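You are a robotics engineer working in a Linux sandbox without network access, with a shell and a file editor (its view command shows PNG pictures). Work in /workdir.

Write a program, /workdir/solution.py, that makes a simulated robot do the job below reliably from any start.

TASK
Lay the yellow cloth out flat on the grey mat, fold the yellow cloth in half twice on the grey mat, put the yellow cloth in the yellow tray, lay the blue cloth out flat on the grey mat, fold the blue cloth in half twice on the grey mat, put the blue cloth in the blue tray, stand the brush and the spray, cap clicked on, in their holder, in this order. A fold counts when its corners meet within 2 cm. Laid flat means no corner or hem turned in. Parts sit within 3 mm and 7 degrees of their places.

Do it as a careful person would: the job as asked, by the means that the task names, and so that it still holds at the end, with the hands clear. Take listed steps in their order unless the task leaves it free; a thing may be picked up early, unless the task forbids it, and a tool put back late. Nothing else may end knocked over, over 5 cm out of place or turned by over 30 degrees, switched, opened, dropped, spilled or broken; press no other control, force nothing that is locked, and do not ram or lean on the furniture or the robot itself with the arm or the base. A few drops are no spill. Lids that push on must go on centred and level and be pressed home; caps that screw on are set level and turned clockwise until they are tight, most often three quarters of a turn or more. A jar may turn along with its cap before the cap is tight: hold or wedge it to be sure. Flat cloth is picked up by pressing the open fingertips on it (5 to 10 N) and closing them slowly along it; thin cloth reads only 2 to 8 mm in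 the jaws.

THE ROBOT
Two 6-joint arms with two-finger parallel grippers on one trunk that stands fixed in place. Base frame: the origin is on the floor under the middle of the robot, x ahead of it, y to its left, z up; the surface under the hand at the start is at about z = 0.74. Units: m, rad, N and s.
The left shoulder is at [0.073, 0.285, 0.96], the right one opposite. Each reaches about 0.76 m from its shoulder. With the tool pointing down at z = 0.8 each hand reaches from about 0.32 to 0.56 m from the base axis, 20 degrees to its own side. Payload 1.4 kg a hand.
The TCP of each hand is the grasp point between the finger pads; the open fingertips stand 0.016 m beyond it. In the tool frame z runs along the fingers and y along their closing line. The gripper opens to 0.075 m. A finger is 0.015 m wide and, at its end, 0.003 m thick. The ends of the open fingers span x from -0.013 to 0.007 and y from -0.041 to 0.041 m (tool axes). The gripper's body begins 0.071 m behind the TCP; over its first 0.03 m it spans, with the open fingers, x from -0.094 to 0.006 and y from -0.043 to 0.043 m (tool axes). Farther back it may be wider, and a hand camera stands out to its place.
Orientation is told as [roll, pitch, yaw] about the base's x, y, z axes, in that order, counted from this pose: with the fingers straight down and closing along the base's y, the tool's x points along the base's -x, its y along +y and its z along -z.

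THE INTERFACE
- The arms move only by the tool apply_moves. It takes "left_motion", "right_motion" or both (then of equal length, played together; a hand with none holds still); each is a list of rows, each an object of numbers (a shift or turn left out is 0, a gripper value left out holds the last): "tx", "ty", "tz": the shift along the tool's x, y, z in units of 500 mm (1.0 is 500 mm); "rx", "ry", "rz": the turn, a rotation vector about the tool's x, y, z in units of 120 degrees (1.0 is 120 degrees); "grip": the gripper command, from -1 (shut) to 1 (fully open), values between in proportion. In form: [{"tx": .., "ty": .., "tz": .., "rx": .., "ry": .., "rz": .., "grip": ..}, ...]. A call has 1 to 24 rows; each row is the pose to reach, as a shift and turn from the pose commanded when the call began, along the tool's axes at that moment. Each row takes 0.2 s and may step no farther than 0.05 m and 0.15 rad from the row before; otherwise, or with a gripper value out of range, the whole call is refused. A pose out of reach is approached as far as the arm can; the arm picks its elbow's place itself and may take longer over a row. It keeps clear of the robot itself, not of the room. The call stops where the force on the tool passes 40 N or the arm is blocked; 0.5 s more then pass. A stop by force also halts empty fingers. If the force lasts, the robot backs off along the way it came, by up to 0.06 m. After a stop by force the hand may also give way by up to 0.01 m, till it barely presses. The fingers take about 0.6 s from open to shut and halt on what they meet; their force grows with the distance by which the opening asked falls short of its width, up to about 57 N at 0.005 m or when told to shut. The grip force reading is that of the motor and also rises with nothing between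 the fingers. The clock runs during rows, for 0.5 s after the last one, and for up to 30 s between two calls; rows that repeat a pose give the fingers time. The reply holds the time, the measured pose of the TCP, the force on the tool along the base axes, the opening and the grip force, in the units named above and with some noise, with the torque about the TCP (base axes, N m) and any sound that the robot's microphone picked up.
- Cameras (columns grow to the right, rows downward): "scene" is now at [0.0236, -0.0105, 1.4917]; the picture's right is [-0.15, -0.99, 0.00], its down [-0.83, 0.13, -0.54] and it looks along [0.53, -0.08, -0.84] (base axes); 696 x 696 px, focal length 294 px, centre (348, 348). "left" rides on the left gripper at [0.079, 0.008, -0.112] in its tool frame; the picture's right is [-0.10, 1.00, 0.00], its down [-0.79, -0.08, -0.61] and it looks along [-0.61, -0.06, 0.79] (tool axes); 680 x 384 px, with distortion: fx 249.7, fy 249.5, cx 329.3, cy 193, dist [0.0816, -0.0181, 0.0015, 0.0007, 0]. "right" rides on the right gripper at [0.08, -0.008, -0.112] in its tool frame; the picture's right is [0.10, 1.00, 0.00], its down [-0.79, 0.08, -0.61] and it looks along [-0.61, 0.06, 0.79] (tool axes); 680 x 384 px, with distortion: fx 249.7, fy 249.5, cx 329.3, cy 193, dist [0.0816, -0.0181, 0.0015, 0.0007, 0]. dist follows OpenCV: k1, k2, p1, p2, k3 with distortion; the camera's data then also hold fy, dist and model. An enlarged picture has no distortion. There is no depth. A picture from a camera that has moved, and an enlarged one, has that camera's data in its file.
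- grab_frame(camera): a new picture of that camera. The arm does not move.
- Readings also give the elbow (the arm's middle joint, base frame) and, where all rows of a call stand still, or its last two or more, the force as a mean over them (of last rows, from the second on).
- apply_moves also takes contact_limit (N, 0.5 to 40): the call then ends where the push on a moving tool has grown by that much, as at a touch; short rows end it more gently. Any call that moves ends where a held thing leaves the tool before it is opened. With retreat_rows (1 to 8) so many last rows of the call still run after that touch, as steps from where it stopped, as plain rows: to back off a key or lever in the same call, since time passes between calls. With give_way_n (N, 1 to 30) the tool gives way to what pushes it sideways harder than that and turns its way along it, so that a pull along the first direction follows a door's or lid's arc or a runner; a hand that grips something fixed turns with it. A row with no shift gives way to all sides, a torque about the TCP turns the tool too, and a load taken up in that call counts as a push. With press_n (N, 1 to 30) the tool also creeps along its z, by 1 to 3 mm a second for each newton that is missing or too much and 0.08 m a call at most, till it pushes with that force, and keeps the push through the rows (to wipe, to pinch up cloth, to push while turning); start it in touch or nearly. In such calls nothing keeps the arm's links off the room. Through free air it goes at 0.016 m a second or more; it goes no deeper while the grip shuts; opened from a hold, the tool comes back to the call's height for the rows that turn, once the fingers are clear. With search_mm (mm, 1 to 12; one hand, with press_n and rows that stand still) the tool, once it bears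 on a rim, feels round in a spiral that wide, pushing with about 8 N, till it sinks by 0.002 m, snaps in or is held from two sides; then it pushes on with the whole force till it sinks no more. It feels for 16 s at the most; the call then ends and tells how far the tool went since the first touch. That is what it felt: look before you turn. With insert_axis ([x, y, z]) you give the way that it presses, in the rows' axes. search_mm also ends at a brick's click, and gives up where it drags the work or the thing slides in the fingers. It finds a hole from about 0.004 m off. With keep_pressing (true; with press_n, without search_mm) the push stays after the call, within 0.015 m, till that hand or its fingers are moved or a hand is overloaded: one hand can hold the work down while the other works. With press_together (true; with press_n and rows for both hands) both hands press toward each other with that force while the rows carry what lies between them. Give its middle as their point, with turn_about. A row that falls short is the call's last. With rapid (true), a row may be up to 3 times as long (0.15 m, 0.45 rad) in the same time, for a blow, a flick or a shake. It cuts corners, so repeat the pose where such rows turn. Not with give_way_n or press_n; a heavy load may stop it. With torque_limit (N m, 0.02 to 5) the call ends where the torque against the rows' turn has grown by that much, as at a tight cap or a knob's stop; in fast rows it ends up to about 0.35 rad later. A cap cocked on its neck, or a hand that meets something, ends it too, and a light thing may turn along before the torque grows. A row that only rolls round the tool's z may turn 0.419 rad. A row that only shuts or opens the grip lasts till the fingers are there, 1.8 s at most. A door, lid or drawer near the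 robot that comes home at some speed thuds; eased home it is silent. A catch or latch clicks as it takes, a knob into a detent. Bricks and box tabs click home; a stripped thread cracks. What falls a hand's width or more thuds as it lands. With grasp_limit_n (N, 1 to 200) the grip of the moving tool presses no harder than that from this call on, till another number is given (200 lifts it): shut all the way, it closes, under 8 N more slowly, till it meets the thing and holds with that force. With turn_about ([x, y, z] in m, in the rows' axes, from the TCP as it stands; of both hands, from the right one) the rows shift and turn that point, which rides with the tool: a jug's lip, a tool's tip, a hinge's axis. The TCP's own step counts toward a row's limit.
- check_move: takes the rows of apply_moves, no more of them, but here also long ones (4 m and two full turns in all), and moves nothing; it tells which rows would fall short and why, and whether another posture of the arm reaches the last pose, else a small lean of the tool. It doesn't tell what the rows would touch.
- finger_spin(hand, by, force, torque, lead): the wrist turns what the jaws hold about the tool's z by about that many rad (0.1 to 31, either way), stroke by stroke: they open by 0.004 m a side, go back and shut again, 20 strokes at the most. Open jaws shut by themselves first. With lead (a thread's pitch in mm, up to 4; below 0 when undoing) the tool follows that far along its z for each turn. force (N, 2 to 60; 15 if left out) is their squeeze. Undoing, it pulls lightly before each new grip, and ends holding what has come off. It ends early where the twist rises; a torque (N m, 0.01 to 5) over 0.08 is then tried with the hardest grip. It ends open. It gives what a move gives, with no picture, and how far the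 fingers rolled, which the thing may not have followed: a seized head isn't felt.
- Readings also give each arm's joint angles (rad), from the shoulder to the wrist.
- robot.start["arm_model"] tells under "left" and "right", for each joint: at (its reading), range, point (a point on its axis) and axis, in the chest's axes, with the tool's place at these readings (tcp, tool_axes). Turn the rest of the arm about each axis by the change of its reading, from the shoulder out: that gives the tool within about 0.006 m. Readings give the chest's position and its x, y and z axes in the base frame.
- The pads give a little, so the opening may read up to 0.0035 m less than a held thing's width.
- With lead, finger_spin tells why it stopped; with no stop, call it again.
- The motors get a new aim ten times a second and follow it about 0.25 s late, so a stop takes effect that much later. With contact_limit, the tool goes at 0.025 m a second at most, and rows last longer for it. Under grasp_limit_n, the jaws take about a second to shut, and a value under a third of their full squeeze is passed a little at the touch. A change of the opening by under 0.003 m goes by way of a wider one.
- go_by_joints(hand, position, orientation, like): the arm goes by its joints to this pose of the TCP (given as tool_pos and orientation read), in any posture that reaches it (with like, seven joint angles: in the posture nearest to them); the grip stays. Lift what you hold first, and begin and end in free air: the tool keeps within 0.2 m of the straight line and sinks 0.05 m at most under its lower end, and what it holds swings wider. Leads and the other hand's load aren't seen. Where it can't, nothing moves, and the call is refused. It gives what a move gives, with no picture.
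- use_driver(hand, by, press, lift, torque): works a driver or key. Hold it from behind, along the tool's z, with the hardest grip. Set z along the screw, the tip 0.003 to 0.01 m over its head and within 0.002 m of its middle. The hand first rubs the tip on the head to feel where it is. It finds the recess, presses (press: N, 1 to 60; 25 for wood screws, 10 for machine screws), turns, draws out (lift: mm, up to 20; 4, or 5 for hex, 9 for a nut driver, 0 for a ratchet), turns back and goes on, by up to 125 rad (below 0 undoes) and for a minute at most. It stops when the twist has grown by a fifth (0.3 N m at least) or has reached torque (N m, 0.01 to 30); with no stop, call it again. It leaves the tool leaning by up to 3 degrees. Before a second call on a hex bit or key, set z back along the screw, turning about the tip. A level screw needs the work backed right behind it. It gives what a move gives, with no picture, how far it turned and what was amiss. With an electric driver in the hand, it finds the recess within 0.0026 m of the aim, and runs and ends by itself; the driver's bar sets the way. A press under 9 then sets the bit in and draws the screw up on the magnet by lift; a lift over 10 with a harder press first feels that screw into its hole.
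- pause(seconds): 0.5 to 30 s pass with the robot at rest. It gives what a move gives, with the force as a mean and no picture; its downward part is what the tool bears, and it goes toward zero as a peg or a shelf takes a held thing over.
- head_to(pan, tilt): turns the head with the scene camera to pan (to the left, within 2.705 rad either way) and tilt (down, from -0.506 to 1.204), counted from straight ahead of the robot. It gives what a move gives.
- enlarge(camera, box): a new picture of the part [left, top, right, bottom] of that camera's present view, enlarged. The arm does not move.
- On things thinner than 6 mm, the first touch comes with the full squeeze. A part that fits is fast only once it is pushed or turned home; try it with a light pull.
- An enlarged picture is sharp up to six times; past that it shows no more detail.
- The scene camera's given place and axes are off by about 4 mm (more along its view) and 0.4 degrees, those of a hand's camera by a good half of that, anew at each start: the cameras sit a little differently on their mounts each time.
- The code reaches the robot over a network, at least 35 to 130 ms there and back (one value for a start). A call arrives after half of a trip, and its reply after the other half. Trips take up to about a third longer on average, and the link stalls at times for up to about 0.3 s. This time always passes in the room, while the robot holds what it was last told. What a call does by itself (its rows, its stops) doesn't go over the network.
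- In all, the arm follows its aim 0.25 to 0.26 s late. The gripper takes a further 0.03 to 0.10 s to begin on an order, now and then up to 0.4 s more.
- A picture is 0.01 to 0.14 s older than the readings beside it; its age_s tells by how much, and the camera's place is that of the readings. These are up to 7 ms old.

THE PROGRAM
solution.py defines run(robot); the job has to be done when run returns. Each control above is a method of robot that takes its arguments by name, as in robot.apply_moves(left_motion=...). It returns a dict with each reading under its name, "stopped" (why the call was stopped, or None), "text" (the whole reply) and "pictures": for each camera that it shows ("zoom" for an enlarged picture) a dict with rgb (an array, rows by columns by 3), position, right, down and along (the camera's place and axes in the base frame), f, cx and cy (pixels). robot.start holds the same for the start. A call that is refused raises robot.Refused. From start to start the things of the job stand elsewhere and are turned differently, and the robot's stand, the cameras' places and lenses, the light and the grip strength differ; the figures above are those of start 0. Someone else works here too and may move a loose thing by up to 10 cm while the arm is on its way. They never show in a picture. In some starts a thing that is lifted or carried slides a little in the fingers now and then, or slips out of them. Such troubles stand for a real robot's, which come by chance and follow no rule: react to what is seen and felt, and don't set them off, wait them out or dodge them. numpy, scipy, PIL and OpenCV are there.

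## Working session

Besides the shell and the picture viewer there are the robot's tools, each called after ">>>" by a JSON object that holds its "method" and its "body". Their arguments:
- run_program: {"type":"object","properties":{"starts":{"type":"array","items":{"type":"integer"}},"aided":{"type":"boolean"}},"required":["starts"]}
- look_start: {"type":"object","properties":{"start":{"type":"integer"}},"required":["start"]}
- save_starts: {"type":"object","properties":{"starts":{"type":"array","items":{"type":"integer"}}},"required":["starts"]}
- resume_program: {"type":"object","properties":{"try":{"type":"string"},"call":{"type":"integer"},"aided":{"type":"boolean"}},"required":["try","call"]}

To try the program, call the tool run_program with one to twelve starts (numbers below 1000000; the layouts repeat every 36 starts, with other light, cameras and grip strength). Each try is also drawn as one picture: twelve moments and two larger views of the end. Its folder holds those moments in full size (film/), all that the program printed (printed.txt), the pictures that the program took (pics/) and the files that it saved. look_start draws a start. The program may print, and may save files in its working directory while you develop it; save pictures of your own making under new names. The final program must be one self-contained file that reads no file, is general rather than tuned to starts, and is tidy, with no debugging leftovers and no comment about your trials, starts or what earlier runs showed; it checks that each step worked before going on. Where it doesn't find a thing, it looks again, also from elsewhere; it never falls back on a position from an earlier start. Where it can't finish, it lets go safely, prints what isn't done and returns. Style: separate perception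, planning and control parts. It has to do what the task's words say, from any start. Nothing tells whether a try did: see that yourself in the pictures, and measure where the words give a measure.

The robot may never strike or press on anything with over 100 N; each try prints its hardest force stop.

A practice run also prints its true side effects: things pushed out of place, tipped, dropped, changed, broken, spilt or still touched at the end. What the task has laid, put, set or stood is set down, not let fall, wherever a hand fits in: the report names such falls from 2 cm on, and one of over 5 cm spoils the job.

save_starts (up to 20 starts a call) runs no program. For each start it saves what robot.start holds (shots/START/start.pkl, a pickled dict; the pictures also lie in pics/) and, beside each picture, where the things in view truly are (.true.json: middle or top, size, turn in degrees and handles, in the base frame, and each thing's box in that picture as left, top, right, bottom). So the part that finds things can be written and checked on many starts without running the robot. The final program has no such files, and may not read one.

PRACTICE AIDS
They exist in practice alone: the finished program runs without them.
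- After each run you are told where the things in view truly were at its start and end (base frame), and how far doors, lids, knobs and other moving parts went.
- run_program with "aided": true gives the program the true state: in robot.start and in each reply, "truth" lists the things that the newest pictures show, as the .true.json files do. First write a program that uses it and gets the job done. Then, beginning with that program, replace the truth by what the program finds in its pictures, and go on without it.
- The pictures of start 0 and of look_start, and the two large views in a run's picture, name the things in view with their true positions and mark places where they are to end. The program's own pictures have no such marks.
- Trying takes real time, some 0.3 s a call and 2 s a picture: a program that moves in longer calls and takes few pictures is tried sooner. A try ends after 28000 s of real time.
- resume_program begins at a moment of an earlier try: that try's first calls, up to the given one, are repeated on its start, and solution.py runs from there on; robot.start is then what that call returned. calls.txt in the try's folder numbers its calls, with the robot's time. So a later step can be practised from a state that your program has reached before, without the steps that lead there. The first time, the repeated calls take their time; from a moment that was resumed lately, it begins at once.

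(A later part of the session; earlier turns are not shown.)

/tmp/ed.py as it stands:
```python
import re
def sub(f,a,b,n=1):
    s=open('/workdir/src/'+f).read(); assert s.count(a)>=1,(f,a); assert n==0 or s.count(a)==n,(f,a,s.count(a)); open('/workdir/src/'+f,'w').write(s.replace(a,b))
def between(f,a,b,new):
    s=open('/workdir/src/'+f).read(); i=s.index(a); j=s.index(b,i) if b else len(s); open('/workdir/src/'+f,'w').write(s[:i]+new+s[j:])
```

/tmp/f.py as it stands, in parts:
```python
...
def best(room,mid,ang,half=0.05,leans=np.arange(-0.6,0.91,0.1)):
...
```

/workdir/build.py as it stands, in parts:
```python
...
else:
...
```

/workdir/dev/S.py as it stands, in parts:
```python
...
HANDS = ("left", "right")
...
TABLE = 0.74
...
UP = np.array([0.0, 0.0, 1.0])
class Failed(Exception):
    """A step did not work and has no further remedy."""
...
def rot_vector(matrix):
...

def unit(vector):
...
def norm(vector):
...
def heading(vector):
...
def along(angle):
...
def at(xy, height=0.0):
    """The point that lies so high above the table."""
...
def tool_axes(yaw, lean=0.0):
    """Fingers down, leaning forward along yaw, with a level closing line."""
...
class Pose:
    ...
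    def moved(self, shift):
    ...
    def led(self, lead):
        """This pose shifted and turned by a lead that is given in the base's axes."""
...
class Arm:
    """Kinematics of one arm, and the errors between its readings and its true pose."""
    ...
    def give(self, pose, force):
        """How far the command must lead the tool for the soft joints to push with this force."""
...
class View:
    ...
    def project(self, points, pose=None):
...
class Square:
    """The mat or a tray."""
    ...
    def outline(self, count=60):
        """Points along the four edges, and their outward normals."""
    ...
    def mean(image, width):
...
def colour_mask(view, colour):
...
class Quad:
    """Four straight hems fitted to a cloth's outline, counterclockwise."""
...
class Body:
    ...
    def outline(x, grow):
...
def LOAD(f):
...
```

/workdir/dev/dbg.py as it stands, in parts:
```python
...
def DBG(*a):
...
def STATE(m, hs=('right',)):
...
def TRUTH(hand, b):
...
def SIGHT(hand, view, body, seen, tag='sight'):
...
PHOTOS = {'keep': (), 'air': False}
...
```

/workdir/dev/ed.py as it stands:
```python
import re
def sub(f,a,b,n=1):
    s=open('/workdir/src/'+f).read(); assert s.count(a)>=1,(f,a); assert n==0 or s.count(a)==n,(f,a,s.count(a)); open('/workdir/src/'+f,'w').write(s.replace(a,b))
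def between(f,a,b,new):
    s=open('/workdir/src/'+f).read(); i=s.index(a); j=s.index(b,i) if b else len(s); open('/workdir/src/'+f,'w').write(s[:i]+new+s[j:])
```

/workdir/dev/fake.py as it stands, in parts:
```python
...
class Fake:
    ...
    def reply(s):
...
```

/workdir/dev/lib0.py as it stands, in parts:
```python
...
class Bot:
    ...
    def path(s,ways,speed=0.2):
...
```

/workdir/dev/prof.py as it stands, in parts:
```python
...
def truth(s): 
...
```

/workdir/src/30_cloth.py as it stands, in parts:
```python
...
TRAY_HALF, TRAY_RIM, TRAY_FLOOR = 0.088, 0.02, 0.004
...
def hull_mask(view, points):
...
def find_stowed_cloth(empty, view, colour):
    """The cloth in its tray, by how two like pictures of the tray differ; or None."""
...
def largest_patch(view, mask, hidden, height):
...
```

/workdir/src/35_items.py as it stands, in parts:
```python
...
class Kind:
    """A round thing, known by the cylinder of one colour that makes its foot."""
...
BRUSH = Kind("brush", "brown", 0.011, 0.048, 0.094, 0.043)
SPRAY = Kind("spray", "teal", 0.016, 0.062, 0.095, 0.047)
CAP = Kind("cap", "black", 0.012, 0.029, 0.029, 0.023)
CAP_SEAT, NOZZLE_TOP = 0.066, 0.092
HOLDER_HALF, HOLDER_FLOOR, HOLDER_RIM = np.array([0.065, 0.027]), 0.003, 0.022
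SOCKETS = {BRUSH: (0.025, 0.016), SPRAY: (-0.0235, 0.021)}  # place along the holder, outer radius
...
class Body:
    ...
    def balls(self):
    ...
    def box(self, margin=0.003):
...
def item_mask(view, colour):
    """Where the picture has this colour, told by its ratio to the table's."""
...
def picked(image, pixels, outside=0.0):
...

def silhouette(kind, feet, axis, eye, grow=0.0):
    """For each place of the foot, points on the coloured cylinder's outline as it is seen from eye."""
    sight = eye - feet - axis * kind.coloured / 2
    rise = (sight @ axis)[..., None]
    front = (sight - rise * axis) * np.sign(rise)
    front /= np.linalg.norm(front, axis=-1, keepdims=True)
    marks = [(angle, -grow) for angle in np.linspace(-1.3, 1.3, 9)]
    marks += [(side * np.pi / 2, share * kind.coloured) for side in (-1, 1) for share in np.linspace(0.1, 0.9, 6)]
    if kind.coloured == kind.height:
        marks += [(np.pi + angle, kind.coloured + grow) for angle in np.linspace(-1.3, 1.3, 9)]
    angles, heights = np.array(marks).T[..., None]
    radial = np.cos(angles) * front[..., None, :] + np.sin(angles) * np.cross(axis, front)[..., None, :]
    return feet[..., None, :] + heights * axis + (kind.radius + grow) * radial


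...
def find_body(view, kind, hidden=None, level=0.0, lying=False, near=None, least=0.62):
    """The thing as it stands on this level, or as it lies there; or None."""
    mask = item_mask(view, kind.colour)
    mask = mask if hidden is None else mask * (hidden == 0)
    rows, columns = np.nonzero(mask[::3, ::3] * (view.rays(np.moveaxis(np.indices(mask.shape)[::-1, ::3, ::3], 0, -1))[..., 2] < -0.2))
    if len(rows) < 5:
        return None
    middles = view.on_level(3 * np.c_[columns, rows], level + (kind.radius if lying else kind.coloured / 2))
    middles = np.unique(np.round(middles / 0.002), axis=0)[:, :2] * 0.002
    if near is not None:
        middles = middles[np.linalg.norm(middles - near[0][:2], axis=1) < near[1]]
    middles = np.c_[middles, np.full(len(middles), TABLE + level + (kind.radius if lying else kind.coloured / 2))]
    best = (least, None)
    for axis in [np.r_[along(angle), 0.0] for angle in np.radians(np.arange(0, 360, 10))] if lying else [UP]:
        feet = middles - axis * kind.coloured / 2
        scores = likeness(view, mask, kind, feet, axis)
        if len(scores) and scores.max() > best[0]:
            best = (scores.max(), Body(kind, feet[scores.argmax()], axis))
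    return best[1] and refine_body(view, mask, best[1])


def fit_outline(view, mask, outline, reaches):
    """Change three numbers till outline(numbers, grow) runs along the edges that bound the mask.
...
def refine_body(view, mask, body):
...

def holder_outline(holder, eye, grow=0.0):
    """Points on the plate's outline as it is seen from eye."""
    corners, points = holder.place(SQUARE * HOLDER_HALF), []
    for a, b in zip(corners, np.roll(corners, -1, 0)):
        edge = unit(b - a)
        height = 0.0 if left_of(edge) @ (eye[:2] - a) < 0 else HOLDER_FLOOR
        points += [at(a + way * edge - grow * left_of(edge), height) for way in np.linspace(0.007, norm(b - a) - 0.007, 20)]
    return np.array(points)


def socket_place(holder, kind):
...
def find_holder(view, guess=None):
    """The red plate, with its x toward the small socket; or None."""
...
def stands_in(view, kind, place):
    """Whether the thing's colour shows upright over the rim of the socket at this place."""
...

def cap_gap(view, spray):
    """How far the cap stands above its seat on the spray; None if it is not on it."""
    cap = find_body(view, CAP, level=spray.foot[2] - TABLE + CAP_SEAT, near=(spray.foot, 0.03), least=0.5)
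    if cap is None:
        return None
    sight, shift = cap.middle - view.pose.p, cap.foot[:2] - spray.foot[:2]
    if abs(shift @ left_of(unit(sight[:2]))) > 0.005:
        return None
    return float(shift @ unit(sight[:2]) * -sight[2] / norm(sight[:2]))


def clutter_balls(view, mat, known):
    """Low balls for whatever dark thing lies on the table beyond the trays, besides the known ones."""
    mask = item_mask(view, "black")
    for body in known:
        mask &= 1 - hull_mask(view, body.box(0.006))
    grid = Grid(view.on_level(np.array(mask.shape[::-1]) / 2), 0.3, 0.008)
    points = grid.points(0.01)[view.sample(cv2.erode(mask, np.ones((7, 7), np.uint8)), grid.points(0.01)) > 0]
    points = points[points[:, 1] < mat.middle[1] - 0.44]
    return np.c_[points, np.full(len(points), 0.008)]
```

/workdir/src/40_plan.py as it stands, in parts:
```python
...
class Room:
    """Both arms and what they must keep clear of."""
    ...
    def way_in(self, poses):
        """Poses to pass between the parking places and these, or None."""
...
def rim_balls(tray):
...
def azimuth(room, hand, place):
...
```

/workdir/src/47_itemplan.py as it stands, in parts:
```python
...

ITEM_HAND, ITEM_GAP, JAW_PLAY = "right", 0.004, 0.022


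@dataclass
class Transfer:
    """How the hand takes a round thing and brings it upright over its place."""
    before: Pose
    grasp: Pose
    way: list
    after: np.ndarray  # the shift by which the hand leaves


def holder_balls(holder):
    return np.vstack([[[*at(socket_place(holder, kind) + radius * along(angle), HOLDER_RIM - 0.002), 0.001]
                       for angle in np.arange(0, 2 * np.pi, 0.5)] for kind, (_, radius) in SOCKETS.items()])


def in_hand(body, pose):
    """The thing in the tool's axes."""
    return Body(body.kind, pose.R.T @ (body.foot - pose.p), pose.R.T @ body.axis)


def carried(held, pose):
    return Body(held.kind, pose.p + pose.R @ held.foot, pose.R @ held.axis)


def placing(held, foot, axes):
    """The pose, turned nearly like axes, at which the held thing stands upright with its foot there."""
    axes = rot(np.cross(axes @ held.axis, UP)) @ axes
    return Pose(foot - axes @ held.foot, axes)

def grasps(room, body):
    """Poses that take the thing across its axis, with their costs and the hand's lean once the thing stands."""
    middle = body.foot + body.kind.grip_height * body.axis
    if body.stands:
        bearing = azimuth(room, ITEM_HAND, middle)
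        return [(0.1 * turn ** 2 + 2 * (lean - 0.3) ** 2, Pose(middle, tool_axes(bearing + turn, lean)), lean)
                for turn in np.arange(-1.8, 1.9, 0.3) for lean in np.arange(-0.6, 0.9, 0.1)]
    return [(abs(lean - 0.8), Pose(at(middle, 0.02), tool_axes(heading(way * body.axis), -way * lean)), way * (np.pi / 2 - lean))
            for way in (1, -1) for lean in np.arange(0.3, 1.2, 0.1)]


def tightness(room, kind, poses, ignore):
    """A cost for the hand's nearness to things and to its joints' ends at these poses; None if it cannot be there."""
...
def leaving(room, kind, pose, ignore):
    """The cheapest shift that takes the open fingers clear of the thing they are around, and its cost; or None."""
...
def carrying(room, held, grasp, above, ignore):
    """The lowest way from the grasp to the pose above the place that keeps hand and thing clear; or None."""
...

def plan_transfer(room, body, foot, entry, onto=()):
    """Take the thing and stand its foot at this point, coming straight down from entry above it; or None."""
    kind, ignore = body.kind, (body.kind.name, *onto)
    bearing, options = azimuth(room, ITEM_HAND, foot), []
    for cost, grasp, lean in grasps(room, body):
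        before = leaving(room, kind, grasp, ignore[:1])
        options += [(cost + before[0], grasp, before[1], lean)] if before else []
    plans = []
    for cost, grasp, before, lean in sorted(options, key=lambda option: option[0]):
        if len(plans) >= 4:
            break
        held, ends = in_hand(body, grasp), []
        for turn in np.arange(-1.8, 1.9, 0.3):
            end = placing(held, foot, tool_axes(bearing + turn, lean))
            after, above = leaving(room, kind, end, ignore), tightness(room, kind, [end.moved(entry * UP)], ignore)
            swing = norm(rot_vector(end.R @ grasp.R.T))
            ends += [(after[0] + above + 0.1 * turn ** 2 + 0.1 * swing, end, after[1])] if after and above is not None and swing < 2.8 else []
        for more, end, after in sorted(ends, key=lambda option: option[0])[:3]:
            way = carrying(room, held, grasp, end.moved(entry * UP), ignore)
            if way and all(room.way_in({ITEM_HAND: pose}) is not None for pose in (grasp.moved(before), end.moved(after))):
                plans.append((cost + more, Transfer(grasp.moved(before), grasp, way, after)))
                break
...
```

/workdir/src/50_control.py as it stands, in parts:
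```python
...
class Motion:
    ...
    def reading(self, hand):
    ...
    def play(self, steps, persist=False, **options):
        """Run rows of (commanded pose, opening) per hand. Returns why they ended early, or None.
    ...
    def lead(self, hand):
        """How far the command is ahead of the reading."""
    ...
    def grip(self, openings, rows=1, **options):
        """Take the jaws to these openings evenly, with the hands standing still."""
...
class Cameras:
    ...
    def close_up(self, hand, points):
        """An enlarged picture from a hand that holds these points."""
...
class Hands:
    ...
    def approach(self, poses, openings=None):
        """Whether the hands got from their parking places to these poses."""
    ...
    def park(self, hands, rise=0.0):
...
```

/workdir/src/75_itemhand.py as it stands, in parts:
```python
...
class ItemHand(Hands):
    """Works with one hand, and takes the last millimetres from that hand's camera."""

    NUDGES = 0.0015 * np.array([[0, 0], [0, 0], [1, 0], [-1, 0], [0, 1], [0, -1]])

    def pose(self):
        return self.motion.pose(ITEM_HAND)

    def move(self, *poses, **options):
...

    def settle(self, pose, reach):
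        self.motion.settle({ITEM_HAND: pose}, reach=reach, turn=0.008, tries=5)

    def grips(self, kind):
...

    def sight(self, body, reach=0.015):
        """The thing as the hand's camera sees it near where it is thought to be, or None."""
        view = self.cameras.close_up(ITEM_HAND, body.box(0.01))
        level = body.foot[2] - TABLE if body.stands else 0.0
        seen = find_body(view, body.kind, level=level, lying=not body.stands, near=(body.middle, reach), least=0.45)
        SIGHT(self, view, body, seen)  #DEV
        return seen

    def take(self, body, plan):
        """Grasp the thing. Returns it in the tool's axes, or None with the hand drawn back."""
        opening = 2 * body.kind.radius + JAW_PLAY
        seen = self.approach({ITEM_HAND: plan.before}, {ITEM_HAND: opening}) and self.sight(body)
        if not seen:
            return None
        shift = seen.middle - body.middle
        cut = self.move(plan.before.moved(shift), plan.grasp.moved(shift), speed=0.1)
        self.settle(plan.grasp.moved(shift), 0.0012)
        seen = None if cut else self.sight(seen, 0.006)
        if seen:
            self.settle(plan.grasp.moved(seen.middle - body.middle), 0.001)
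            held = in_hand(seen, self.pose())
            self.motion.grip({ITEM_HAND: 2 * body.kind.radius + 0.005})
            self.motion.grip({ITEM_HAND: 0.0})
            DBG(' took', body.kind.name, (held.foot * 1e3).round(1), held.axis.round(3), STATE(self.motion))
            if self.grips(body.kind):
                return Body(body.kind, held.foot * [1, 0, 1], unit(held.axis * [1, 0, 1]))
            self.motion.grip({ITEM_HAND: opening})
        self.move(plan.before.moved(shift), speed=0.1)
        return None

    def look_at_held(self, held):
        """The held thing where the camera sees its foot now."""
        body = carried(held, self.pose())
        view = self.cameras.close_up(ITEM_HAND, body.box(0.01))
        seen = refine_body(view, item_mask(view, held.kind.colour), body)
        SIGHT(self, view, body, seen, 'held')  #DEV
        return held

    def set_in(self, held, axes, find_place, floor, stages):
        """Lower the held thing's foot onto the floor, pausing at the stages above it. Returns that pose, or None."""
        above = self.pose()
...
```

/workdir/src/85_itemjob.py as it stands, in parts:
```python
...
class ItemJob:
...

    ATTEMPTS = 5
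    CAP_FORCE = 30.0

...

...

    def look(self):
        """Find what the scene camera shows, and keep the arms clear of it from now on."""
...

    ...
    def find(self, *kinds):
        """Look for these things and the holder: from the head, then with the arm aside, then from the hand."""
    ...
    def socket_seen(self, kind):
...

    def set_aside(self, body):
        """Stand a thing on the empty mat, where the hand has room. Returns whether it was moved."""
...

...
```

```bash
cd /workdir && cp -r src src_bak6 && python3 - <<'EOF'
import sys; sys.path.insert(0,'dev')
from ed import *
f='35_items.py'
sub(f,'''CAP = Kind("cap", "black", 0.012, 0.029, 0.029, 0.023)
CAP_SEAT, NOZZLE_TOP = 0.066, 0.092
''','''CAP = Kind("cap", "black", 0.0114, 0.028, 0.028, 0.022)
CAP_SEAT, COLLAR_FOOT, COLLAR_TOP, NOZZLE_TOP = 0.066, 0.0678, 0.078, 0.092  # heights on the spray
COLLAR_RADIUS = 0.0092
''')
sub(f,'''def silhouette(kind''','''def own_mask(view, body):
    """Where the picture has the thing's colour; a black thing is told from its shadow by its own darkness."""
    mask = item_mask(view, body.kind.colour)
    if body.kind.colour == "black":
        grey = cv2.GaussianBlur(view.rgb, (0, 0), 0.7).max(-1)
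        mask &= grey < 1.5 * np.median(picked(grey, view.project(np.linspace(body.foot, body.middle, 9))))
    return mask


def silhouette(kind''')
sub(f,'''    return best[1] and refine_body(view, mask, best[1])
''','''    body = best[1] and refine_body(view, mask & own_mask(view, best[1]), best[1])
    return headed(view, body) if body and lying else body


def headed(view, body):
    """A lying thing, turned end for end if that puts its head where the picture is busier."""
    light = np.log(cv2.GaussianBlur(view.rgb, (0, 0), 1.0).max(-1) + 12.0)
    busy, across = np.hypot(*np.gradient(light)), np.cross(UP, body.axis) * body.kind.radius
    ends = body, Body(body.kind, 2 * body.middle - body.foot, -body.axis)
    return max(ends, key=lambda end: picked(busy, view.project([
        end.foot + way * end.axis + share * across for way in np.linspace(0.75, 1.0, 9) * body.kind.height
        for share in np.linspace(-1.2, 1.2, 13)])).mean())
''')
sub(f,'''def holder_outline(''','''def fit_ring(view, mask, middle, radius):
    """The middle of the level ring near this one whose front arc bounds the mask; or None."""
    arc = np.c_[along(heading(view.pose.p - middle) + np.linspace(-1.4, 1.4, 21)).T, np.zeros(21)]
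    x, found = fit_outline(view, mask, lambda x, grow: middle + x * [1, 1, 0] / 1000 + (radius + grow) * arc, (0.005, 0.002))
    return middle + x * [1, 1, 0] / 1000 if found.sum() >= 7 else None


def collar_place(view, spray):
    """Where the spray's collar stands, which the cap must go over."""
    middle = fit_ring(view, 1 - item_mask(view, SPRAY.colour), spray.foot + COLLAR_FOOT * UP, COLLAR_RADIUS)
    return (spray.foot if middle is None else middle)[:2]


def holder_outline(''')
between(f,'def cap_gap(','def clutter_balls(','''def cap_on(view, spray):
    """The cap, if the spray wears it: on its seat, or caught on the collar."""
    front = np.r_[unit(view.pose.p[:2] - spray.foot[:2]), 0.0] * CAP.radius
    black = [picked(item_mask(view, CAP.colour), view.project(spray.foot + front + np.outer(heights, spray.axis))).mean() > 0.6
             for heights in (np.linspace(0.084, 0.094, 6), np.linspace(0.07, 0.075, 6))]
    return Body(CAP, spray.foot + (CAP_SEAT if black[1] else COLLAR_TOP) * spray.axis, spray.axis) if black[0] else None


''')

f='47_itemplan.py'
sub(f,'''ITEM_HAND, ITEM_GAP, JAW_PLAY = "right", 0.004, 0.022
''','''ITEM_HAND, ITEM_GAP, JAW_PLAY = "right", 0.004, 0.022
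STEEPEST = -0.35  # the lean below which the hand's camera sees a standing thing only from its top


@dataclass
class Seat:
    """Where a thing's foot is to stand; heights are above the table."""
    foot: np.ndarray
    rim: float  # where it catches if it is off its place
    entry: float  # from where it goes straight down
    on: tuple = ()  # the name of the thing that it goes onto
    force: float = 0.0  # that presses it home

    @property
    def floor(self):
        return self.foot[2] - TABLE

    @property
    def is_narrow(self):
        return self.rim > self.floor


def socket_seat(holder, kind):
    return Seat(at(socket_place(holder, kind), HOLDER_FLOOR), HOLDER_RIM, HOLDER_RIM + 0.015)


def cap_seat(spray):
    base = spray.foot[2] - TABLE
    return Seat(spray.foot + CAP_SEAT * UP, base + COLLAR_TOP, base + NOZZLE_TOP + 0.014, (SPRAY.name,), 20.0)
''')
sub(f,'''    after: np.ndarray  # the shift by which the hand leaves
''','''    after: np.ndarray  # the shift by which the hand leaves
    seat: Seat
    blind: bool  # whether the hand's camera may not know the thing from there
''')
sub(f,'''2 * (lean - 0.3) ** 2, Pose(middle, tool_axes(bearing + turn, lean)), lean)''','''2 * (lean - 0.2) ** 2, Pose(middle, tool_axes(bearing + turn, lean)), lean)''')
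between(f,'def plan_transfer(',None,'''def plan_transfer(room, body, seat):
    """Take the thing and stand it on its seat; or None."""
    kind, ignore, entry = body.kind, (body.kind.name, *seat.on), (seat.entry - seat.floor) * UP
    bearing, options, plans = azimuth(room, ITEM_HAND, seat.foot), [], []
    for cost, grasp, lean in grasps(room, body):
        before = (lean > STEEPEST or not seat.is_narrow) and leaving(room, kind, grasp, ignore)
        options += [(cost + before[0], grasp, before[1], lean)] if before else []
    for cost, grasp, before, lean in sorted(options, key=lambda option: option[0])[:25]:
        if len(plans) >= 3:
            break
        held, ends = in_hand(body, grasp), []
        for turn in np.arange(-1.8, 1.9, 0.3):
            end = placing(held, seat.foot, tool_axes(bearing + turn, lean))
            swing = norm(rot_vector(end.R @ grasp.R.T))
            above = tightness(room, kind, [end.moved(entry)], ignore) if swing < 2.8 else None
            after = above is not None and leaving(room, kind, end, ignore)
            ends += [(after[0] + above + 0.1 * turn ** 2 + 0.1 * swing, end, after[1])] if after else []
        for more, end, after in sorted(ends, key=lambda option: option[0])[:3]:
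            way = carrying(room, held, grasp, end.moved(entry), ignore)
            if way and all(room.way_in({ITEM_HAND: pose}) is not None for pose in (grasp.moved(before), end.moved(after))):
                plans.append((cost + more, Transfer(grasp.moved(before), grasp, way, after, seat, body.stands and lean < STEEPEST)))
                break
    return min(plans, key=lambda plan: plan[0])[1] if plans else None


def plan_setting_aside(room, body, others):
    """Stand the thing on the free table beside the mat, where the hand has room; or None."""
    places = [room.mat.place([x, y]) for y in (-0.21, -0.29) for x in (-0.01, -0.06, -0.11)]
    places += [room.mat.place([x, -0.1]) for x in (0.0, -0.08)] * (body.kind is not CAP)
    plans = (plan_transfer(room, body, Seat(at(place), 0.0, 0.03)) for place in places
             if place[0] > 0.31 and all(norm(other.foot[:2] - place) > 0.075 for other in others))
    return next(filter(None, plans), None)

''')

f='75_itemhand.py'
between(f,'    NUDGES =','    def pose(self)','''    NUDGES = 0.0014 * np.array([0, 0, 1, -1, 0, 2, -2, 1, -1, 0])  # along the camera's view, in which it is the least sure
    HOVER, RUN_UP = 0.004, 0.014

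''')
sub(f,'reach=reach, turn=0.008, tries=5)','reach=reach, turn=0.01, tries=2)')
between(f,'    def sight(self',None,'''    def sight(self, body, reach=0.015):
        """The thing as the hand's camera sees it near where it is thought to be, or None; and the picture."""
        view = self.cameras.close_up(ITEM_HAND, body.box(0.01))
        level = body.foot[2] - TABLE if body.stands else 0.0
        seen = find_body(view, body.kind, level=level, lying=not body.stands, near=(body.middle, reach), least=0.45)
        if seen and seen.axis @ body.axis < 0:
            seen = Body(seen.kind, 2 * seen.middle - seen.foot, -seen.axis)
        SIGHT(self, view, body, seen)  #DEV
        return seen, view

    def take(self, body, plan):
        """Grasp the thing. Returns it in the tool's axes, or None with the hand drawn back."""
        opening = 2 * body.kind.radius + JAW_PLAY
        seen = self.approach({ITEM_HAND: plan.before}, {ITEM_HAND: opening}) and (body if plan.blind else self.sight(body)[0])
        if not seen:
            return None
        shift = seen.middle - body.middle
        if not self.move(plan.before.moved(shift), plan.grasp.moved(shift), speed=0.1):
            seen = seen if plan.blind else self.sight(seen, 0.006)[0] or seen
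            self.settle(plan.grasp.moved(seen.middle - body.middle), 0.0015)
            held = in_hand(seen, self.pose())
            self.motion.grip({ITEM_HAND: 2 * body.kind.radius + 0.005})
            self.motion.grip({ITEM_HAND: 0.0}, grasp_limit_n=FREE_GRIP)
            DBG(' took', body.kind.name, (held.foot * 1e3).round(1), held.axis.round(3), STATE(self.motion))
            if self.grips(body.kind):
                return Body(body.kind, held.foot * [1, 0, 1], unit(held.axis * [1, 0, 1]))
            self.motion.grip({ITEM_HAND: opening})
        self.move(plan.before.moved(shift), speed=0.1)
        return None

    def look_at_held(self, held):
        """The held thing where the camera sees its foot now."""
        body = carried(held, self.pose())
        view = self.cameras.close_up(ITEM_HAND, body.box(0.01))
        foot = fit_ring(view, own_mask(view, body), body.foot, held.kind.radius)
        SIGHT(self, view, body, None if foot is None else replace(body, foot=foot), 'held')  #DEV
        return held if foot is None else in_hand(replace(body, foot=foot), self.pose())

    def lower(self, held, end, rim):
        """Come down to just over the rim, again and again till the foot is true to this pose, and go on down to it."""
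        goal, aim = carried(held, end).foot, np.zeros(3)
        hover = end.moved((TABLE + rim + self.HOVER - goal[2]) * UP)
        for _ in range(4):
            self.move(hover.moved(aim + self.RUN_UP * UP), hover.moved(aim), speed=0.05)
            miss = goal - carried(held, self.pose()).foot
            DBG('  hover', (miss * 1e3).round(1), STATE(self.motion))
            if norm(miss[:2]) < 0.0007 or self.pose().p[2] > hover.p[2] + 0.005:
                break
            aim += miss * [0.9, 0.9, 0]
        self.move(self.pose().moved((miss[2] - 0.002) * UP), speed=0.03, leads={ITEM_HAND: self.motion.lead(ITEM_HAND)})
        DBG('  down', ((goal - carried(held, self.pose()).foot) * 1e3).round(1), STATE(self.motion), TRUTH(self, carried(held, self.pose())))

    def set_in(self, held, plan, find_place):
        """Whether the held thing has been lowered onto its seat; where it catches, it is lifted and aimed anew."""
        seat, above = plan.seat, plan.way[-1]
        if not seat.is_narrow:
            self.move(placing(held, seat.foot - 0.002 * UP, above.R), speed=0.04)
            return self.grips(held.kind)
        for nudge in self.NUDGES:
            if not self.grips(held.kind):
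                return False
            held, place = self.look_at_held(held), find_place()
            if place is None:
                return False
            end = placing(held, at(place + nudge * unit(above.R[:2, 0]), seat.floor), above.R)
            self.lower(held, end, seat.rim)
            AFTER_DOWN(self, held, find_place)  #DEV
            if self.pose().p[2] - end.p[2] < 0.55 * (seat.rim - seat.floor):
                return self.grips(held.kind)
            self.move(self.pose().moved((seat.entry - seat.rim) * UP / 2), end.moved((seat.entry - seat.floor) * UP), speed=0.06)
        return False

    def click(self, force):
        """Press straight down, harder if need be, till it is heard to snap home."""
        arm, start, pose = self.motion.arms[ITEM_HAND], self.motion.command[ITEM_HAND], self.pose()
        for push in (force, 1.5 * force):
            self.motion.play({ITEM_HAND: [(start.led(arm.give(pose, -share * push * UP)), 0.0) for share in (0.4, 0.7, 1.0, 1.0, 0.5, 0.1)]})
            DBG('  pushed', push, ((self.pose().p - pose.p) * 1e3).round(1), STATE(self.motion))
            if re.search("heard:.*(snap|click)", self.motion.reply["text"]):
                return True
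        return False

    def release(self, kind, after):
        """Take the load off the thing, open, and draw the fingers clear."""
        self.motion.play({ITEM_HAND: [(self.motion.reading(ITEM_HAND), 0.0)]})
        now = self.pose()
        self.motion.grip({ITEM_HAND: 2 * kind.radius + JAW_PLAY}, 2)
        DBG('  released', ((self.pose().p - now.p) * 1e3).round(1), STATE(self.motion))
        self.move(now.moved(after), speed=0.1)

    def transfer(self, body, plan, find_place=None):
        """Take the thing to its seat, or else back to where it was. Returns whether it is home."""
        held, home, rise = self.take(body, plan), False, 0.0
        if held:
            start = self.pose()
            self.move(*plan.way, speed=0.15)
            DBG(' carried', STATE(self.motion))
            if self.grips(body.kind) and self.set_in(held, plan, find_place):
                home = not plan.seat.force or self.click(plan.seat.force)
                self.release(body.kind, plan.after)
            elif self.grips(body.kind):
                self.move(*plan.way[::-1], start.moved(0.01 * UP), speed=0.15)
                self.move(start.moved(-0.002 * UP), speed=0.04)
                self.release(body.kind, plan.before.p - plan.grasp.p)
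            else:
                self.motion.grip({ITEM_HAND: 2 * body.kind.radius + JAW_PLAY})
                rise = 0.07
        self.park([ITEM_HAND], rise)
        return home

''')

f='85_itemjob.py'
between(f,'    ATTEMPTS = 5','    def look(self)','''    ATTEMPTS = 6

    def __init__(self, motion, cameras, room):
        self.cameras, self.room, self.hand = cameras, room, ItemHand(motion, cameras, room)
        self.holder, self.bodies, self.view = None, {}, None
        self.misses = Counter()  # how often in a row a thing has not been got home
        self.clicked = False

    def locate(self, view, kind):
        """The thing in its socket or on the spray, or else standing or lying on the table; or None."""
        if self.holder and kind in SOCKETS and stands_in(view, kind, socket_place(self.holder, kind)):
            return Body(kind, socket_seat(self.holder, kind).foot, UP)
        hidden, guesses = np.zeros(view.rgb.shape[:2], np.uint8), [(False, 0.8), (True, 0.8), (False, 0.55), (True, 0.6)]
        if kind is CAP:
            worn = SPRAY in self.bodies and cap_on(view, self.bodies[SPRAY])
            if worn:
                return worn
            for body in self.bodies.values():
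                hidden |= hull_mask(view, body.box(0.0))
            guesses = [(False, 0.75), (True, 0.8)]
        if self.misses[kind] % 3 == 2:
            guesses.insert(0, (True, 0.75))
        return next(filter(None, (find_body(view, kind, hidden, lying=lying, least=least) for lying, least in guesses)), None)

    def note(self, view):
        """Enter the holder and the things that this picture shows, unless they are known already."""
        self.holder = self.holder or find_holder(view)
        for kind in (BRUSH, SPRAY, CAP):
            body = kind not in self.bodies and self.locate(view, kind)
            if body:
                self.bodies[kind] = body

''')
between(f,'    def set_aside(self',None,'''    def collar_seen(self):
        spray, view = self.hand.sight(self.bodies[SPRAY])
        DBG('  collar', spray and ((collar_place(view, spray) - spray.foot[:2]) * 1e3).round(1))
        return spray and collar_place(view, spray)

    def make_room(self, body):
        """Set the thing aside, or else the nearest other one that is not home."""
        free = [other for other in self.bodies.values() if other.foot[2] < TABLE + 0.001 or not other.stands]
        for other in sorted(free, key=lambda other: (self.misses[other.kind], norm(other.foot - body.foot))):
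            plan = plan_setting_aside(self.room, other, self.bodies.values())
            if plan:
                DBG(' aside', other.kind.name, plan.seat.foot, plan.blind)
                self.hand.transfer(other, plan)
                return
        raise Failed(f"the hand has no way to the {body.kind.name}")

    def bring(self, body, seat, find_place):
        """Take the thing to its seat, or make room for that. Returns whether it is home."""
        plan = plan_transfer(self.room, body, seat)
        home = bool(plan) and self.hand.transfer(body, plan, find_place)
        if not plan:
            self.make_room(body)
        self.misses[body.kind] = 0 if home else self.misses[body.kind] + 1
        return home

    def stand_in_holder(self, kind):
        for attempts_left in range(self.ATTEMPTS, -1, -1):
            body, = self.find(kind)
            if body.stands and norm(body.foot[:2] - socket_place(self.holder, kind)) < 0.003:
                return
            if attempts_left:
                self.bring(body, socket_seat(self.holder, kind), lambda: self.socket_seen(kind))
        raise Failed(f"the {kind.name} does not stand in the holder")

    def put_cap_on(self):
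        for attempts_left in range(self.ATTEMPTS, -1, -1):
            spray, cap = self.find(SPRAY, CAP)
            if self.clicked and norm(cap.foot - spray.foot) < COLLAR_TOP + 0.001 and cap.foot[2] > spray.foot[2] + 0.05:
                return
            if attempts_left and spray.stands:
                self.clicked = self.bring(cap, cap_seat(spray), self.collar_seen)
            elif attempts_left:
                self.make_room(spray)
        raise Failed("the cap is not clicked on the spray")

''')
EOF
cat >> dev/dbg.py <<'EOF'
def AFTER_DOWN(hand, held, find_place):
    if not PHOTOS.get('after'): return
    h = hand.look_at_held(held); T = getattr(hand.motion, 'truth', {})
    if held.kind is CAP and 'spray cap' in T and 'screen spray' in T: DBG('   TRUE cap-spray', ((np.array(T['spray cap']['centre']) - T['screen spray']['centre']) * 1e3).round(1), T['spray cap'].get('tilt'), T['screen spray'].get('tilt'))
EOF
python3 build.py && cat > dev/t_plan_items.py <<'EOF'
import sys; sys.path.insert(0,'/workdir/dev')
from prof import *
import time
def yl(p): return (round(np.degrees(heading(p.R[:2,1])-np.pi/2)), round(float(np.arcsin(p.R[2,0]*-1)),1))
for s in map(int,sys.argv[1:]):
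    T=truth(s); mat=Square(np.array(T['grey mat']['top'][:2]),0); room=Room({h:Arm(h) for h in HANDS},mat); holder=Square(mat.middle+[0.017,-0.4405],0)
    room.things['holder']=holder_balls(holder); room.things['blue']=rim_balls(Square(mat.middle+[0.14,-0.272],0))
    room.things['clutter']=np.array([[*at(mat.middle+[0.035+dx,-0.575+dy],0.008),0.008] for dx in np.arange(-0.05,0.051,0.01) for dy in (-0.017,0,0.017)])
    B={k:Body(k,at(T[n]['centre']),UP) for n,k in (('dust brush',BRUSH),('screen spray',SPRAY),('spray cap',CAP)) if n in T}
    if len(B)<3: print(s,'missing'); continue
    for k,b in B.items(): room.things[k.name]=b.balls()
    out=[]; t0=time.time(); misses=Counter()
    for k in (BRUSH,CAP,SPRAY):
      for _ in range(5):
        seat=cap_seat(B[SPRAY]) if k is CAP else socket_seat(holder,k)
        p=plan_transfer(room,B[k],seat); o=k
        if not p:
            free=[b for b in B.values() if b.foot[2]<TABLE+0.001]
            for b in sorted(free,key=lambda b:(misses[b.kind],norm(b.foot-B[k].foot))):
                p=plan_setting_aside(room,b,B.values()); o=b.kind
                if p: break
            misses[k]+=1
        if not p: out.append('FAIL '+k.name); break
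        out.append((o.name+('' if p.seat.is_narrow else ' ASIDE'+' blind'*p.blind),yl(p.grasp)[1]))
        B[o]=Body(o,p.seat.foot,UP); room.things[o.name]=B[o].balls()
        if p.seat.is_narrow: break
      if k is CAP: del room.things['cap']; del B[CAP]
    print(s,*out,round(time.time()-t0,1),flush=True)
EOF
(python3 dev/t_plan_items.py $(seq 0 2 35) > /tmp/p0.txt 2>&1 &) ; python3 dev/t_plan_items.py $(seq 1 2 35) > /tmp/p1.txt 2>&1; sleep 5; cat /tmp/p0.txt /tmp/p1.txt | sort -n
```

```text
                                                             ~~~~~~~~^~~~~~~~
    out.append((o.name+('' if p.seat.is_narrow else ' ASIDE'+' blind'*p.blind),yl(p.grasp)[1]))
  File "/workdir/dev/t_plan_items.py", line 24, in <module>
0 ('brush', 0.2) ('cap', 0.1) ('spray', 0.2) 6.3
Traceback (most recent call last):
TypeError: can't multiply sequence by non-int of type 'numpy.bool'
1 ('brush', 0.1) ('cap', 0.2) ('spray', -0.1) 6.8
2 ('brush', 0.3) ('cap', 0.2) ('spray', 0.2) 6.6
3 ('brush', 0.2) ('cap', 0.2) ('spray', 0.2) 8.2
4 ('brush', 0.4) ('cap', 0.3) ('spray', 0.2) 6.3
```

```bash
cd /workdir && sed -i "s/' blind'\*p.blind/' blind'*bool(p.blind)/" dev/t_plan_items.py; pkill -f t_plan_items; (python3 dev/t_plan_items.py $(seq 0 2 35) > /tmp/p0.txt 2>&1 &) ; python3 dev/t_plan_items.py $(seq 1 2 35) > /tmp/p1.txt 2>&1; while pgrep -f t_plan_items >/dev/null; do sleep 2; done; cat /tmp/p0.txt /tmp/p1.txt | sort -n
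```

```text
0 ('brush', 0.2) ('cap', 0.1) ('spray', 0.2) 4.9
1 ('brush', 0.1) ('cap', 0.2) ('spray', -0.1) 6.2
2 ('brush', 0.3) ('cap', 0.2) ('spray', 0.2) 5.5
3 ('brush', 0.2) ('cap', 0.2) ('spray', 0.2) 4.3
4 ('brush', 0.4) ('cap', 0.3) ('spray', 0.2) 3.9
5 ('brush', 0.1) ('cap ASIDE blind', -0.5) ('cap', 0.2) ('spray', 0.1) 7.4
6 ('brush', 0.2) ('cap', 0.2) ('spray', 0.1) 4.1
7 ('brush', 0.2) ('cap', 0.2) ('spray', 0.2) 4.0
8 ('brush', 0.2) ('cap', -0.0) ('spray', 0.2) 4.1
9 ('brush', 0.2) ('cap', 0.2) ('spray', 0.3) 4.0
10 ('brush', 0.2) ('cap', -0.1) ('spray', 0.2) 3.9
11 ('brush', -0.1) ('cap', 0.2) ('spray', 0.2) 4.9
12 ('brush', 0.2) ('cap', 0.2) ('spray', 0.2) 4.2
13 ('brush', 0.3) ('cap', 0.2) ('spray', 0.2) 4.1
14 ('brush', 0.2) ('cap', 0.2) ('spray', 0.2) 3.9
15 ('brush', 0.2) ('cap', -0.0) ('spray', 0.2) 4.2
16 ('brush', 0.5) ('cap', 0.1) ('spray', 0.2) 3.3
17 ('brush', 0.2) ('cap', 0.1) ('spray', 0.2) 4.0
18 ('brush', -0.1) ('cap', -0.3) ('spray', 0.2) 6.3
19 ('brush', 0.1) ('cap', 0.1) ('spray', 0.2) 4.1
20 ('brush', 0.2) ('cap', 0.1) ('spray', -0.0) 3.9
21 ('brush', 0.2) ('cap', -0.3) ('spray', 0.1) 4.6
22 ('brush', -0.0) ('cap', 0.2) ('spray', 0.2) 4.1
23 ('brush', 0.4) ('cap', 0.2) ('spray', 0.2) 4.7
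24 ('brush', 0.3) ('cap', 0.2) ('spray', 0.2) 3.8
25 ('brush', 0.3) ('cap', 0.2) ('spray', 0.2) 4.6
26 ('brush', 0.2) ('cap', -0.0) ('spray', 0.2) 5.0
27 ('brush', 0.3) ('cap', 0.2) ('spray', 0.2) 4.3
28 ('brush', -0.0) ('cap', 0.1) ('spray', 0.2) 4.8
29 ('brush', 0.2) ('cap', 0.2) ('spray', 0.2) 4.9
30 ('brush', 0.3) ('cap', 0.2) ('spray', 0.2) 5.1
31 ('brush', 0.2) ('cap', 0.2) ('spray', 0.2) 5.9
32 ('brush', 0.2) ('cap', -0.3) ('spray', 0.2) 5.6
33 ('brush', 0.3) ('cap', 0.2) ('spray', 0.2) 6.2
34 ('brush', 0.3) ('cap', 0.2) ('spray', 0.1) 6.3
35 ('brush', -0.3) ('cap ASIDE blind', -0.4) ('cap', 0.2) ('spray', 0.2) 7.5
```

```bash
cd /workdir && cat > dev/t_stowed.py <<'EOF'
import sys,glob; sys.path.insert(0,'/workdir/dev')
from S import *
ims=[]
for run in sys.argv[1:]:
  for e,t in zip(sorted(glob.glob(f'/workdir/runs/{run}/d*_empty.pk'))[::-1],sorted(glob.glob(f'/workdir/runs/{run}/d*_tray.pk'))[::-1]):
    e,v=LOAD(e),LOAD(t); col='yellow' if colour_mask(v,'yellow').sum()>colour_mask(v,'blue').sum() else 'blue'
    c=find_stowed_cloth(e,v,col); im=v.rgb.copy()
    if c:
        q=Quad(c); print(run,col,round(c.area*1e4),(q.lengths*1e3).round(),(q.corner_gaps*1e3).round(),(q.hem_gaps*1e3).round())
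        for p in v.project([at(p,0.008) for p in c.outline[::4]]): cv2.circle(im,tuple(np.round(p).astype(int).tolist()),1,(255,0,255),-1)
    ims.append(cv2.resize(im,(450,450),interpolation=cv2.INTER_AREA))
ims+=[ims[0]*0]*(-len(ims)%3)
cv2.imwrite('/tmp/a.png',np.vstack([np.hstack(ims[k:k+3]) for k in range(0,len(ims),3)])[...,::-1])
EOF
ls runs/04*/d*_tray.pk runs/04*/d*_empty.pk; python3 dev/t_stowed.py 048_start14 048_start4 048_start8 048_start1 048_start7 048_start24 048_start0 048_start9
```

```text
runs/048_start14/d019_empty.pk
runs/048_start14/d022_tray.pk
runs/048_start14/d044_empty.pk
runs/048_start14/d047_tray.pk
runs/048_start4/d023_empty.pk
runs/048_start4/d026_tray.pk
runs/048_start8/d041_empty.pk
runs/048_start8/d044_tray.pk
048_start14 yellow 257 [179. 167. 150. 165.] [24.  9. 14. 17.] [21.  5. 13. 22.]
048_start14 blue 230 [159. 159. 157. 139.] [10. 14. 16. 10.] [ 2. 12.  6.  5.]
048_start4 blue 232 [166. 163. 164. 130.] [13. 18. 16.  5.] [ 9. 14.  4.  6.]
048_start8 blue 230 [173. 160. 159. 132.] [ 7. 25. 16. 10.] [17. 17.  7.  6.]
```

View /tmp/a.png

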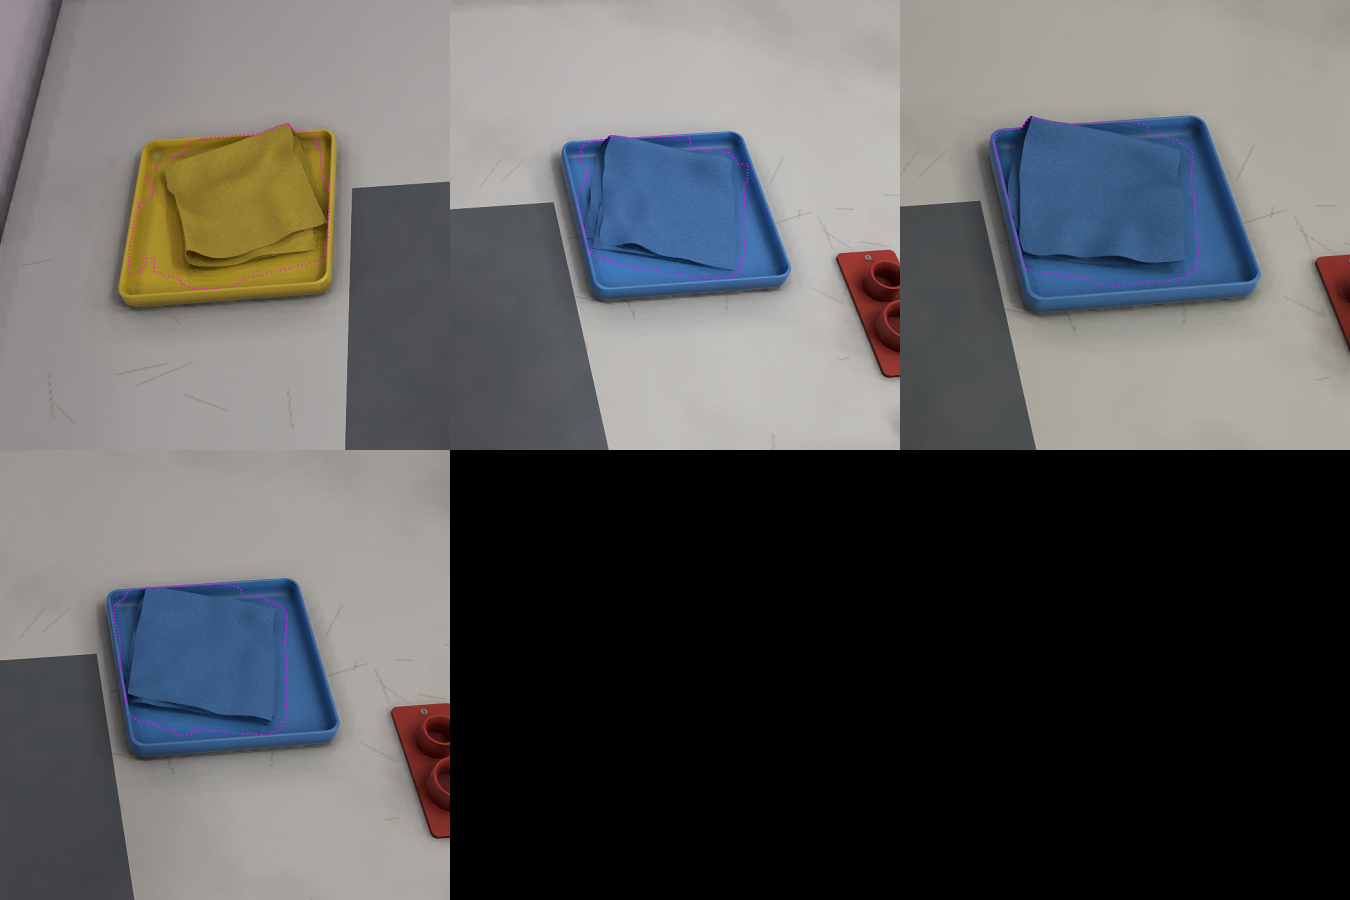

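```bash
cd /workdir && cat > dev/t_stowed2.py <<'EOF'
import sys,glob; sys.path.insert(0,'/workdir/dev')
from S import *
ims=[];ims2=[]
for run in sys.argv[1:]:
  for e,t in zip(sorted(glob.glob(f'/workdir/runs/{run}/d*_empty.pk'))[::-1],sorted(glob.glob(f'/workdir/runs/{run}/d*_tray.pk'))[::-1]):
    e,v=LOAD(e),LOAD(t)
    def grain(view):
        g=view.rgb.astype(np.float32).sum(-1); d=abs(cv2.GaussianBlur(g,(0,0),0.8)-cv2.GaussianBlur(g,(0,0),2.0))/(cv2.GaussianBlur(g,(0,0),2.0)+20)
        return cv2.medianBlur(np.clip(d*8000,0,255).astype(np.uint8),13)
    a=grain(v); ims.append(cv2.resize(np.clip(a*3.0,0,255).astype(np.uint8)[120:560,130:570],(340,340)))
    b,n=(np.log(cv2.GaussianBlur(p.rgb,(0,0),1.5)+8.0) for p in (e,v)); ch=n-b; ch-=np.median(ch.reshape(-1,3),0)
    ims2.append(cv2.resize(np.clip(128+ch*400,0,255).astype(np.uint8)[120:560,130:570],(340,340)))
cv2.imwrite('/tmp/a.png',np.vstack([np.dstack([np.hstack(ims)]*3),np.hstack(ims2)[...,::-1]]))
EOF
python3 dev/t_stowed2.py 048_start14 048_start4 048_start8
```

```text
(no output)
```

View /tmp/a.png

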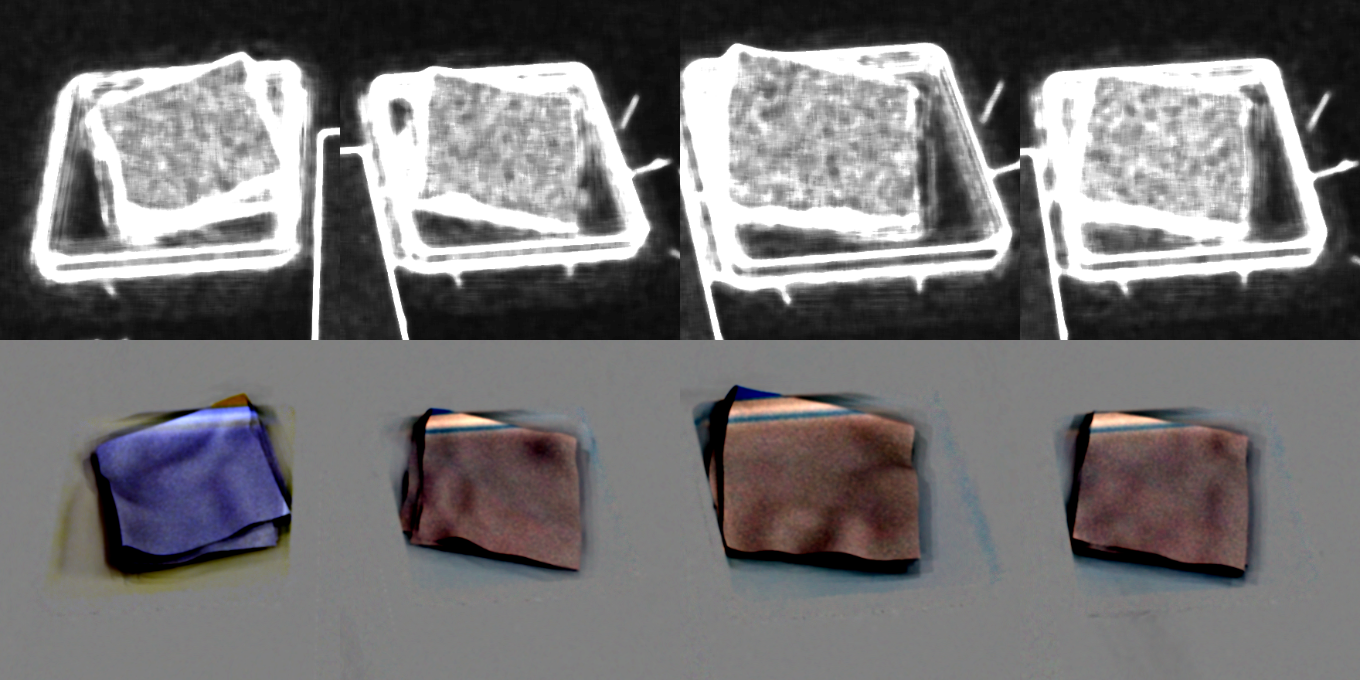

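```bash
cd /workdir && python3 - <<'EOF'
import sys; sys.path.insert(0,'dev')
from ed import *
f='30_cloth.py'
between(f,'def find_stowed_cloth(','def largest_patch(','''def find_stowed_cloth(empty, view, colour):
    """The cloth in its tray, which is paler than the tray in a like picture of it empty; or None."""
    before, now = (np.ptp(np.log(cv2.GaussianBlur(picture.rgb, (0, 0), 1.5) + 8.0), axis=-1) for picture in (empty, view))
    mask = colour_mask(view, colour) & ((before - now > 0.04) | (colour_mask(empty, colour) == 0))
    for operation, size in ((cv2.MORPH_OPEN, 3), (cv2.MORPH_CLOSE, 9), (cv2.MORPH_OPEN, 7)):
        mask = cv2.morphologyEx(mask, operation, np.ones((size, size), np.uint8))
    return largest_patch(view, mask, np.zeros_like(mask), 2 * TRAY_FLOOR)


''')
EOF
python3 build.py && python3 dev/t_stowed.py 048_start14 048_start4 048_start8
```

```text
048_start14 yellow 165 [119. 157. 130. 120.] [10. 16. 10.  2.] [12. 13.  2.  3.]
048_start14 blue 155 [136.  88. 133. 144.] [2. 3. 6. 9.] [ 2.  8. 32.  7.]
048_start4 blue 154 [133. 141. 108. 124.] [ 3. 12. 13.  2.] [ 3.  6. 11.  5.]
048_start8 blue 144 [139. 117. 109. 127.] [ 2. 12.  0.  6.] [ 1.  8. 11.  3.]
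```

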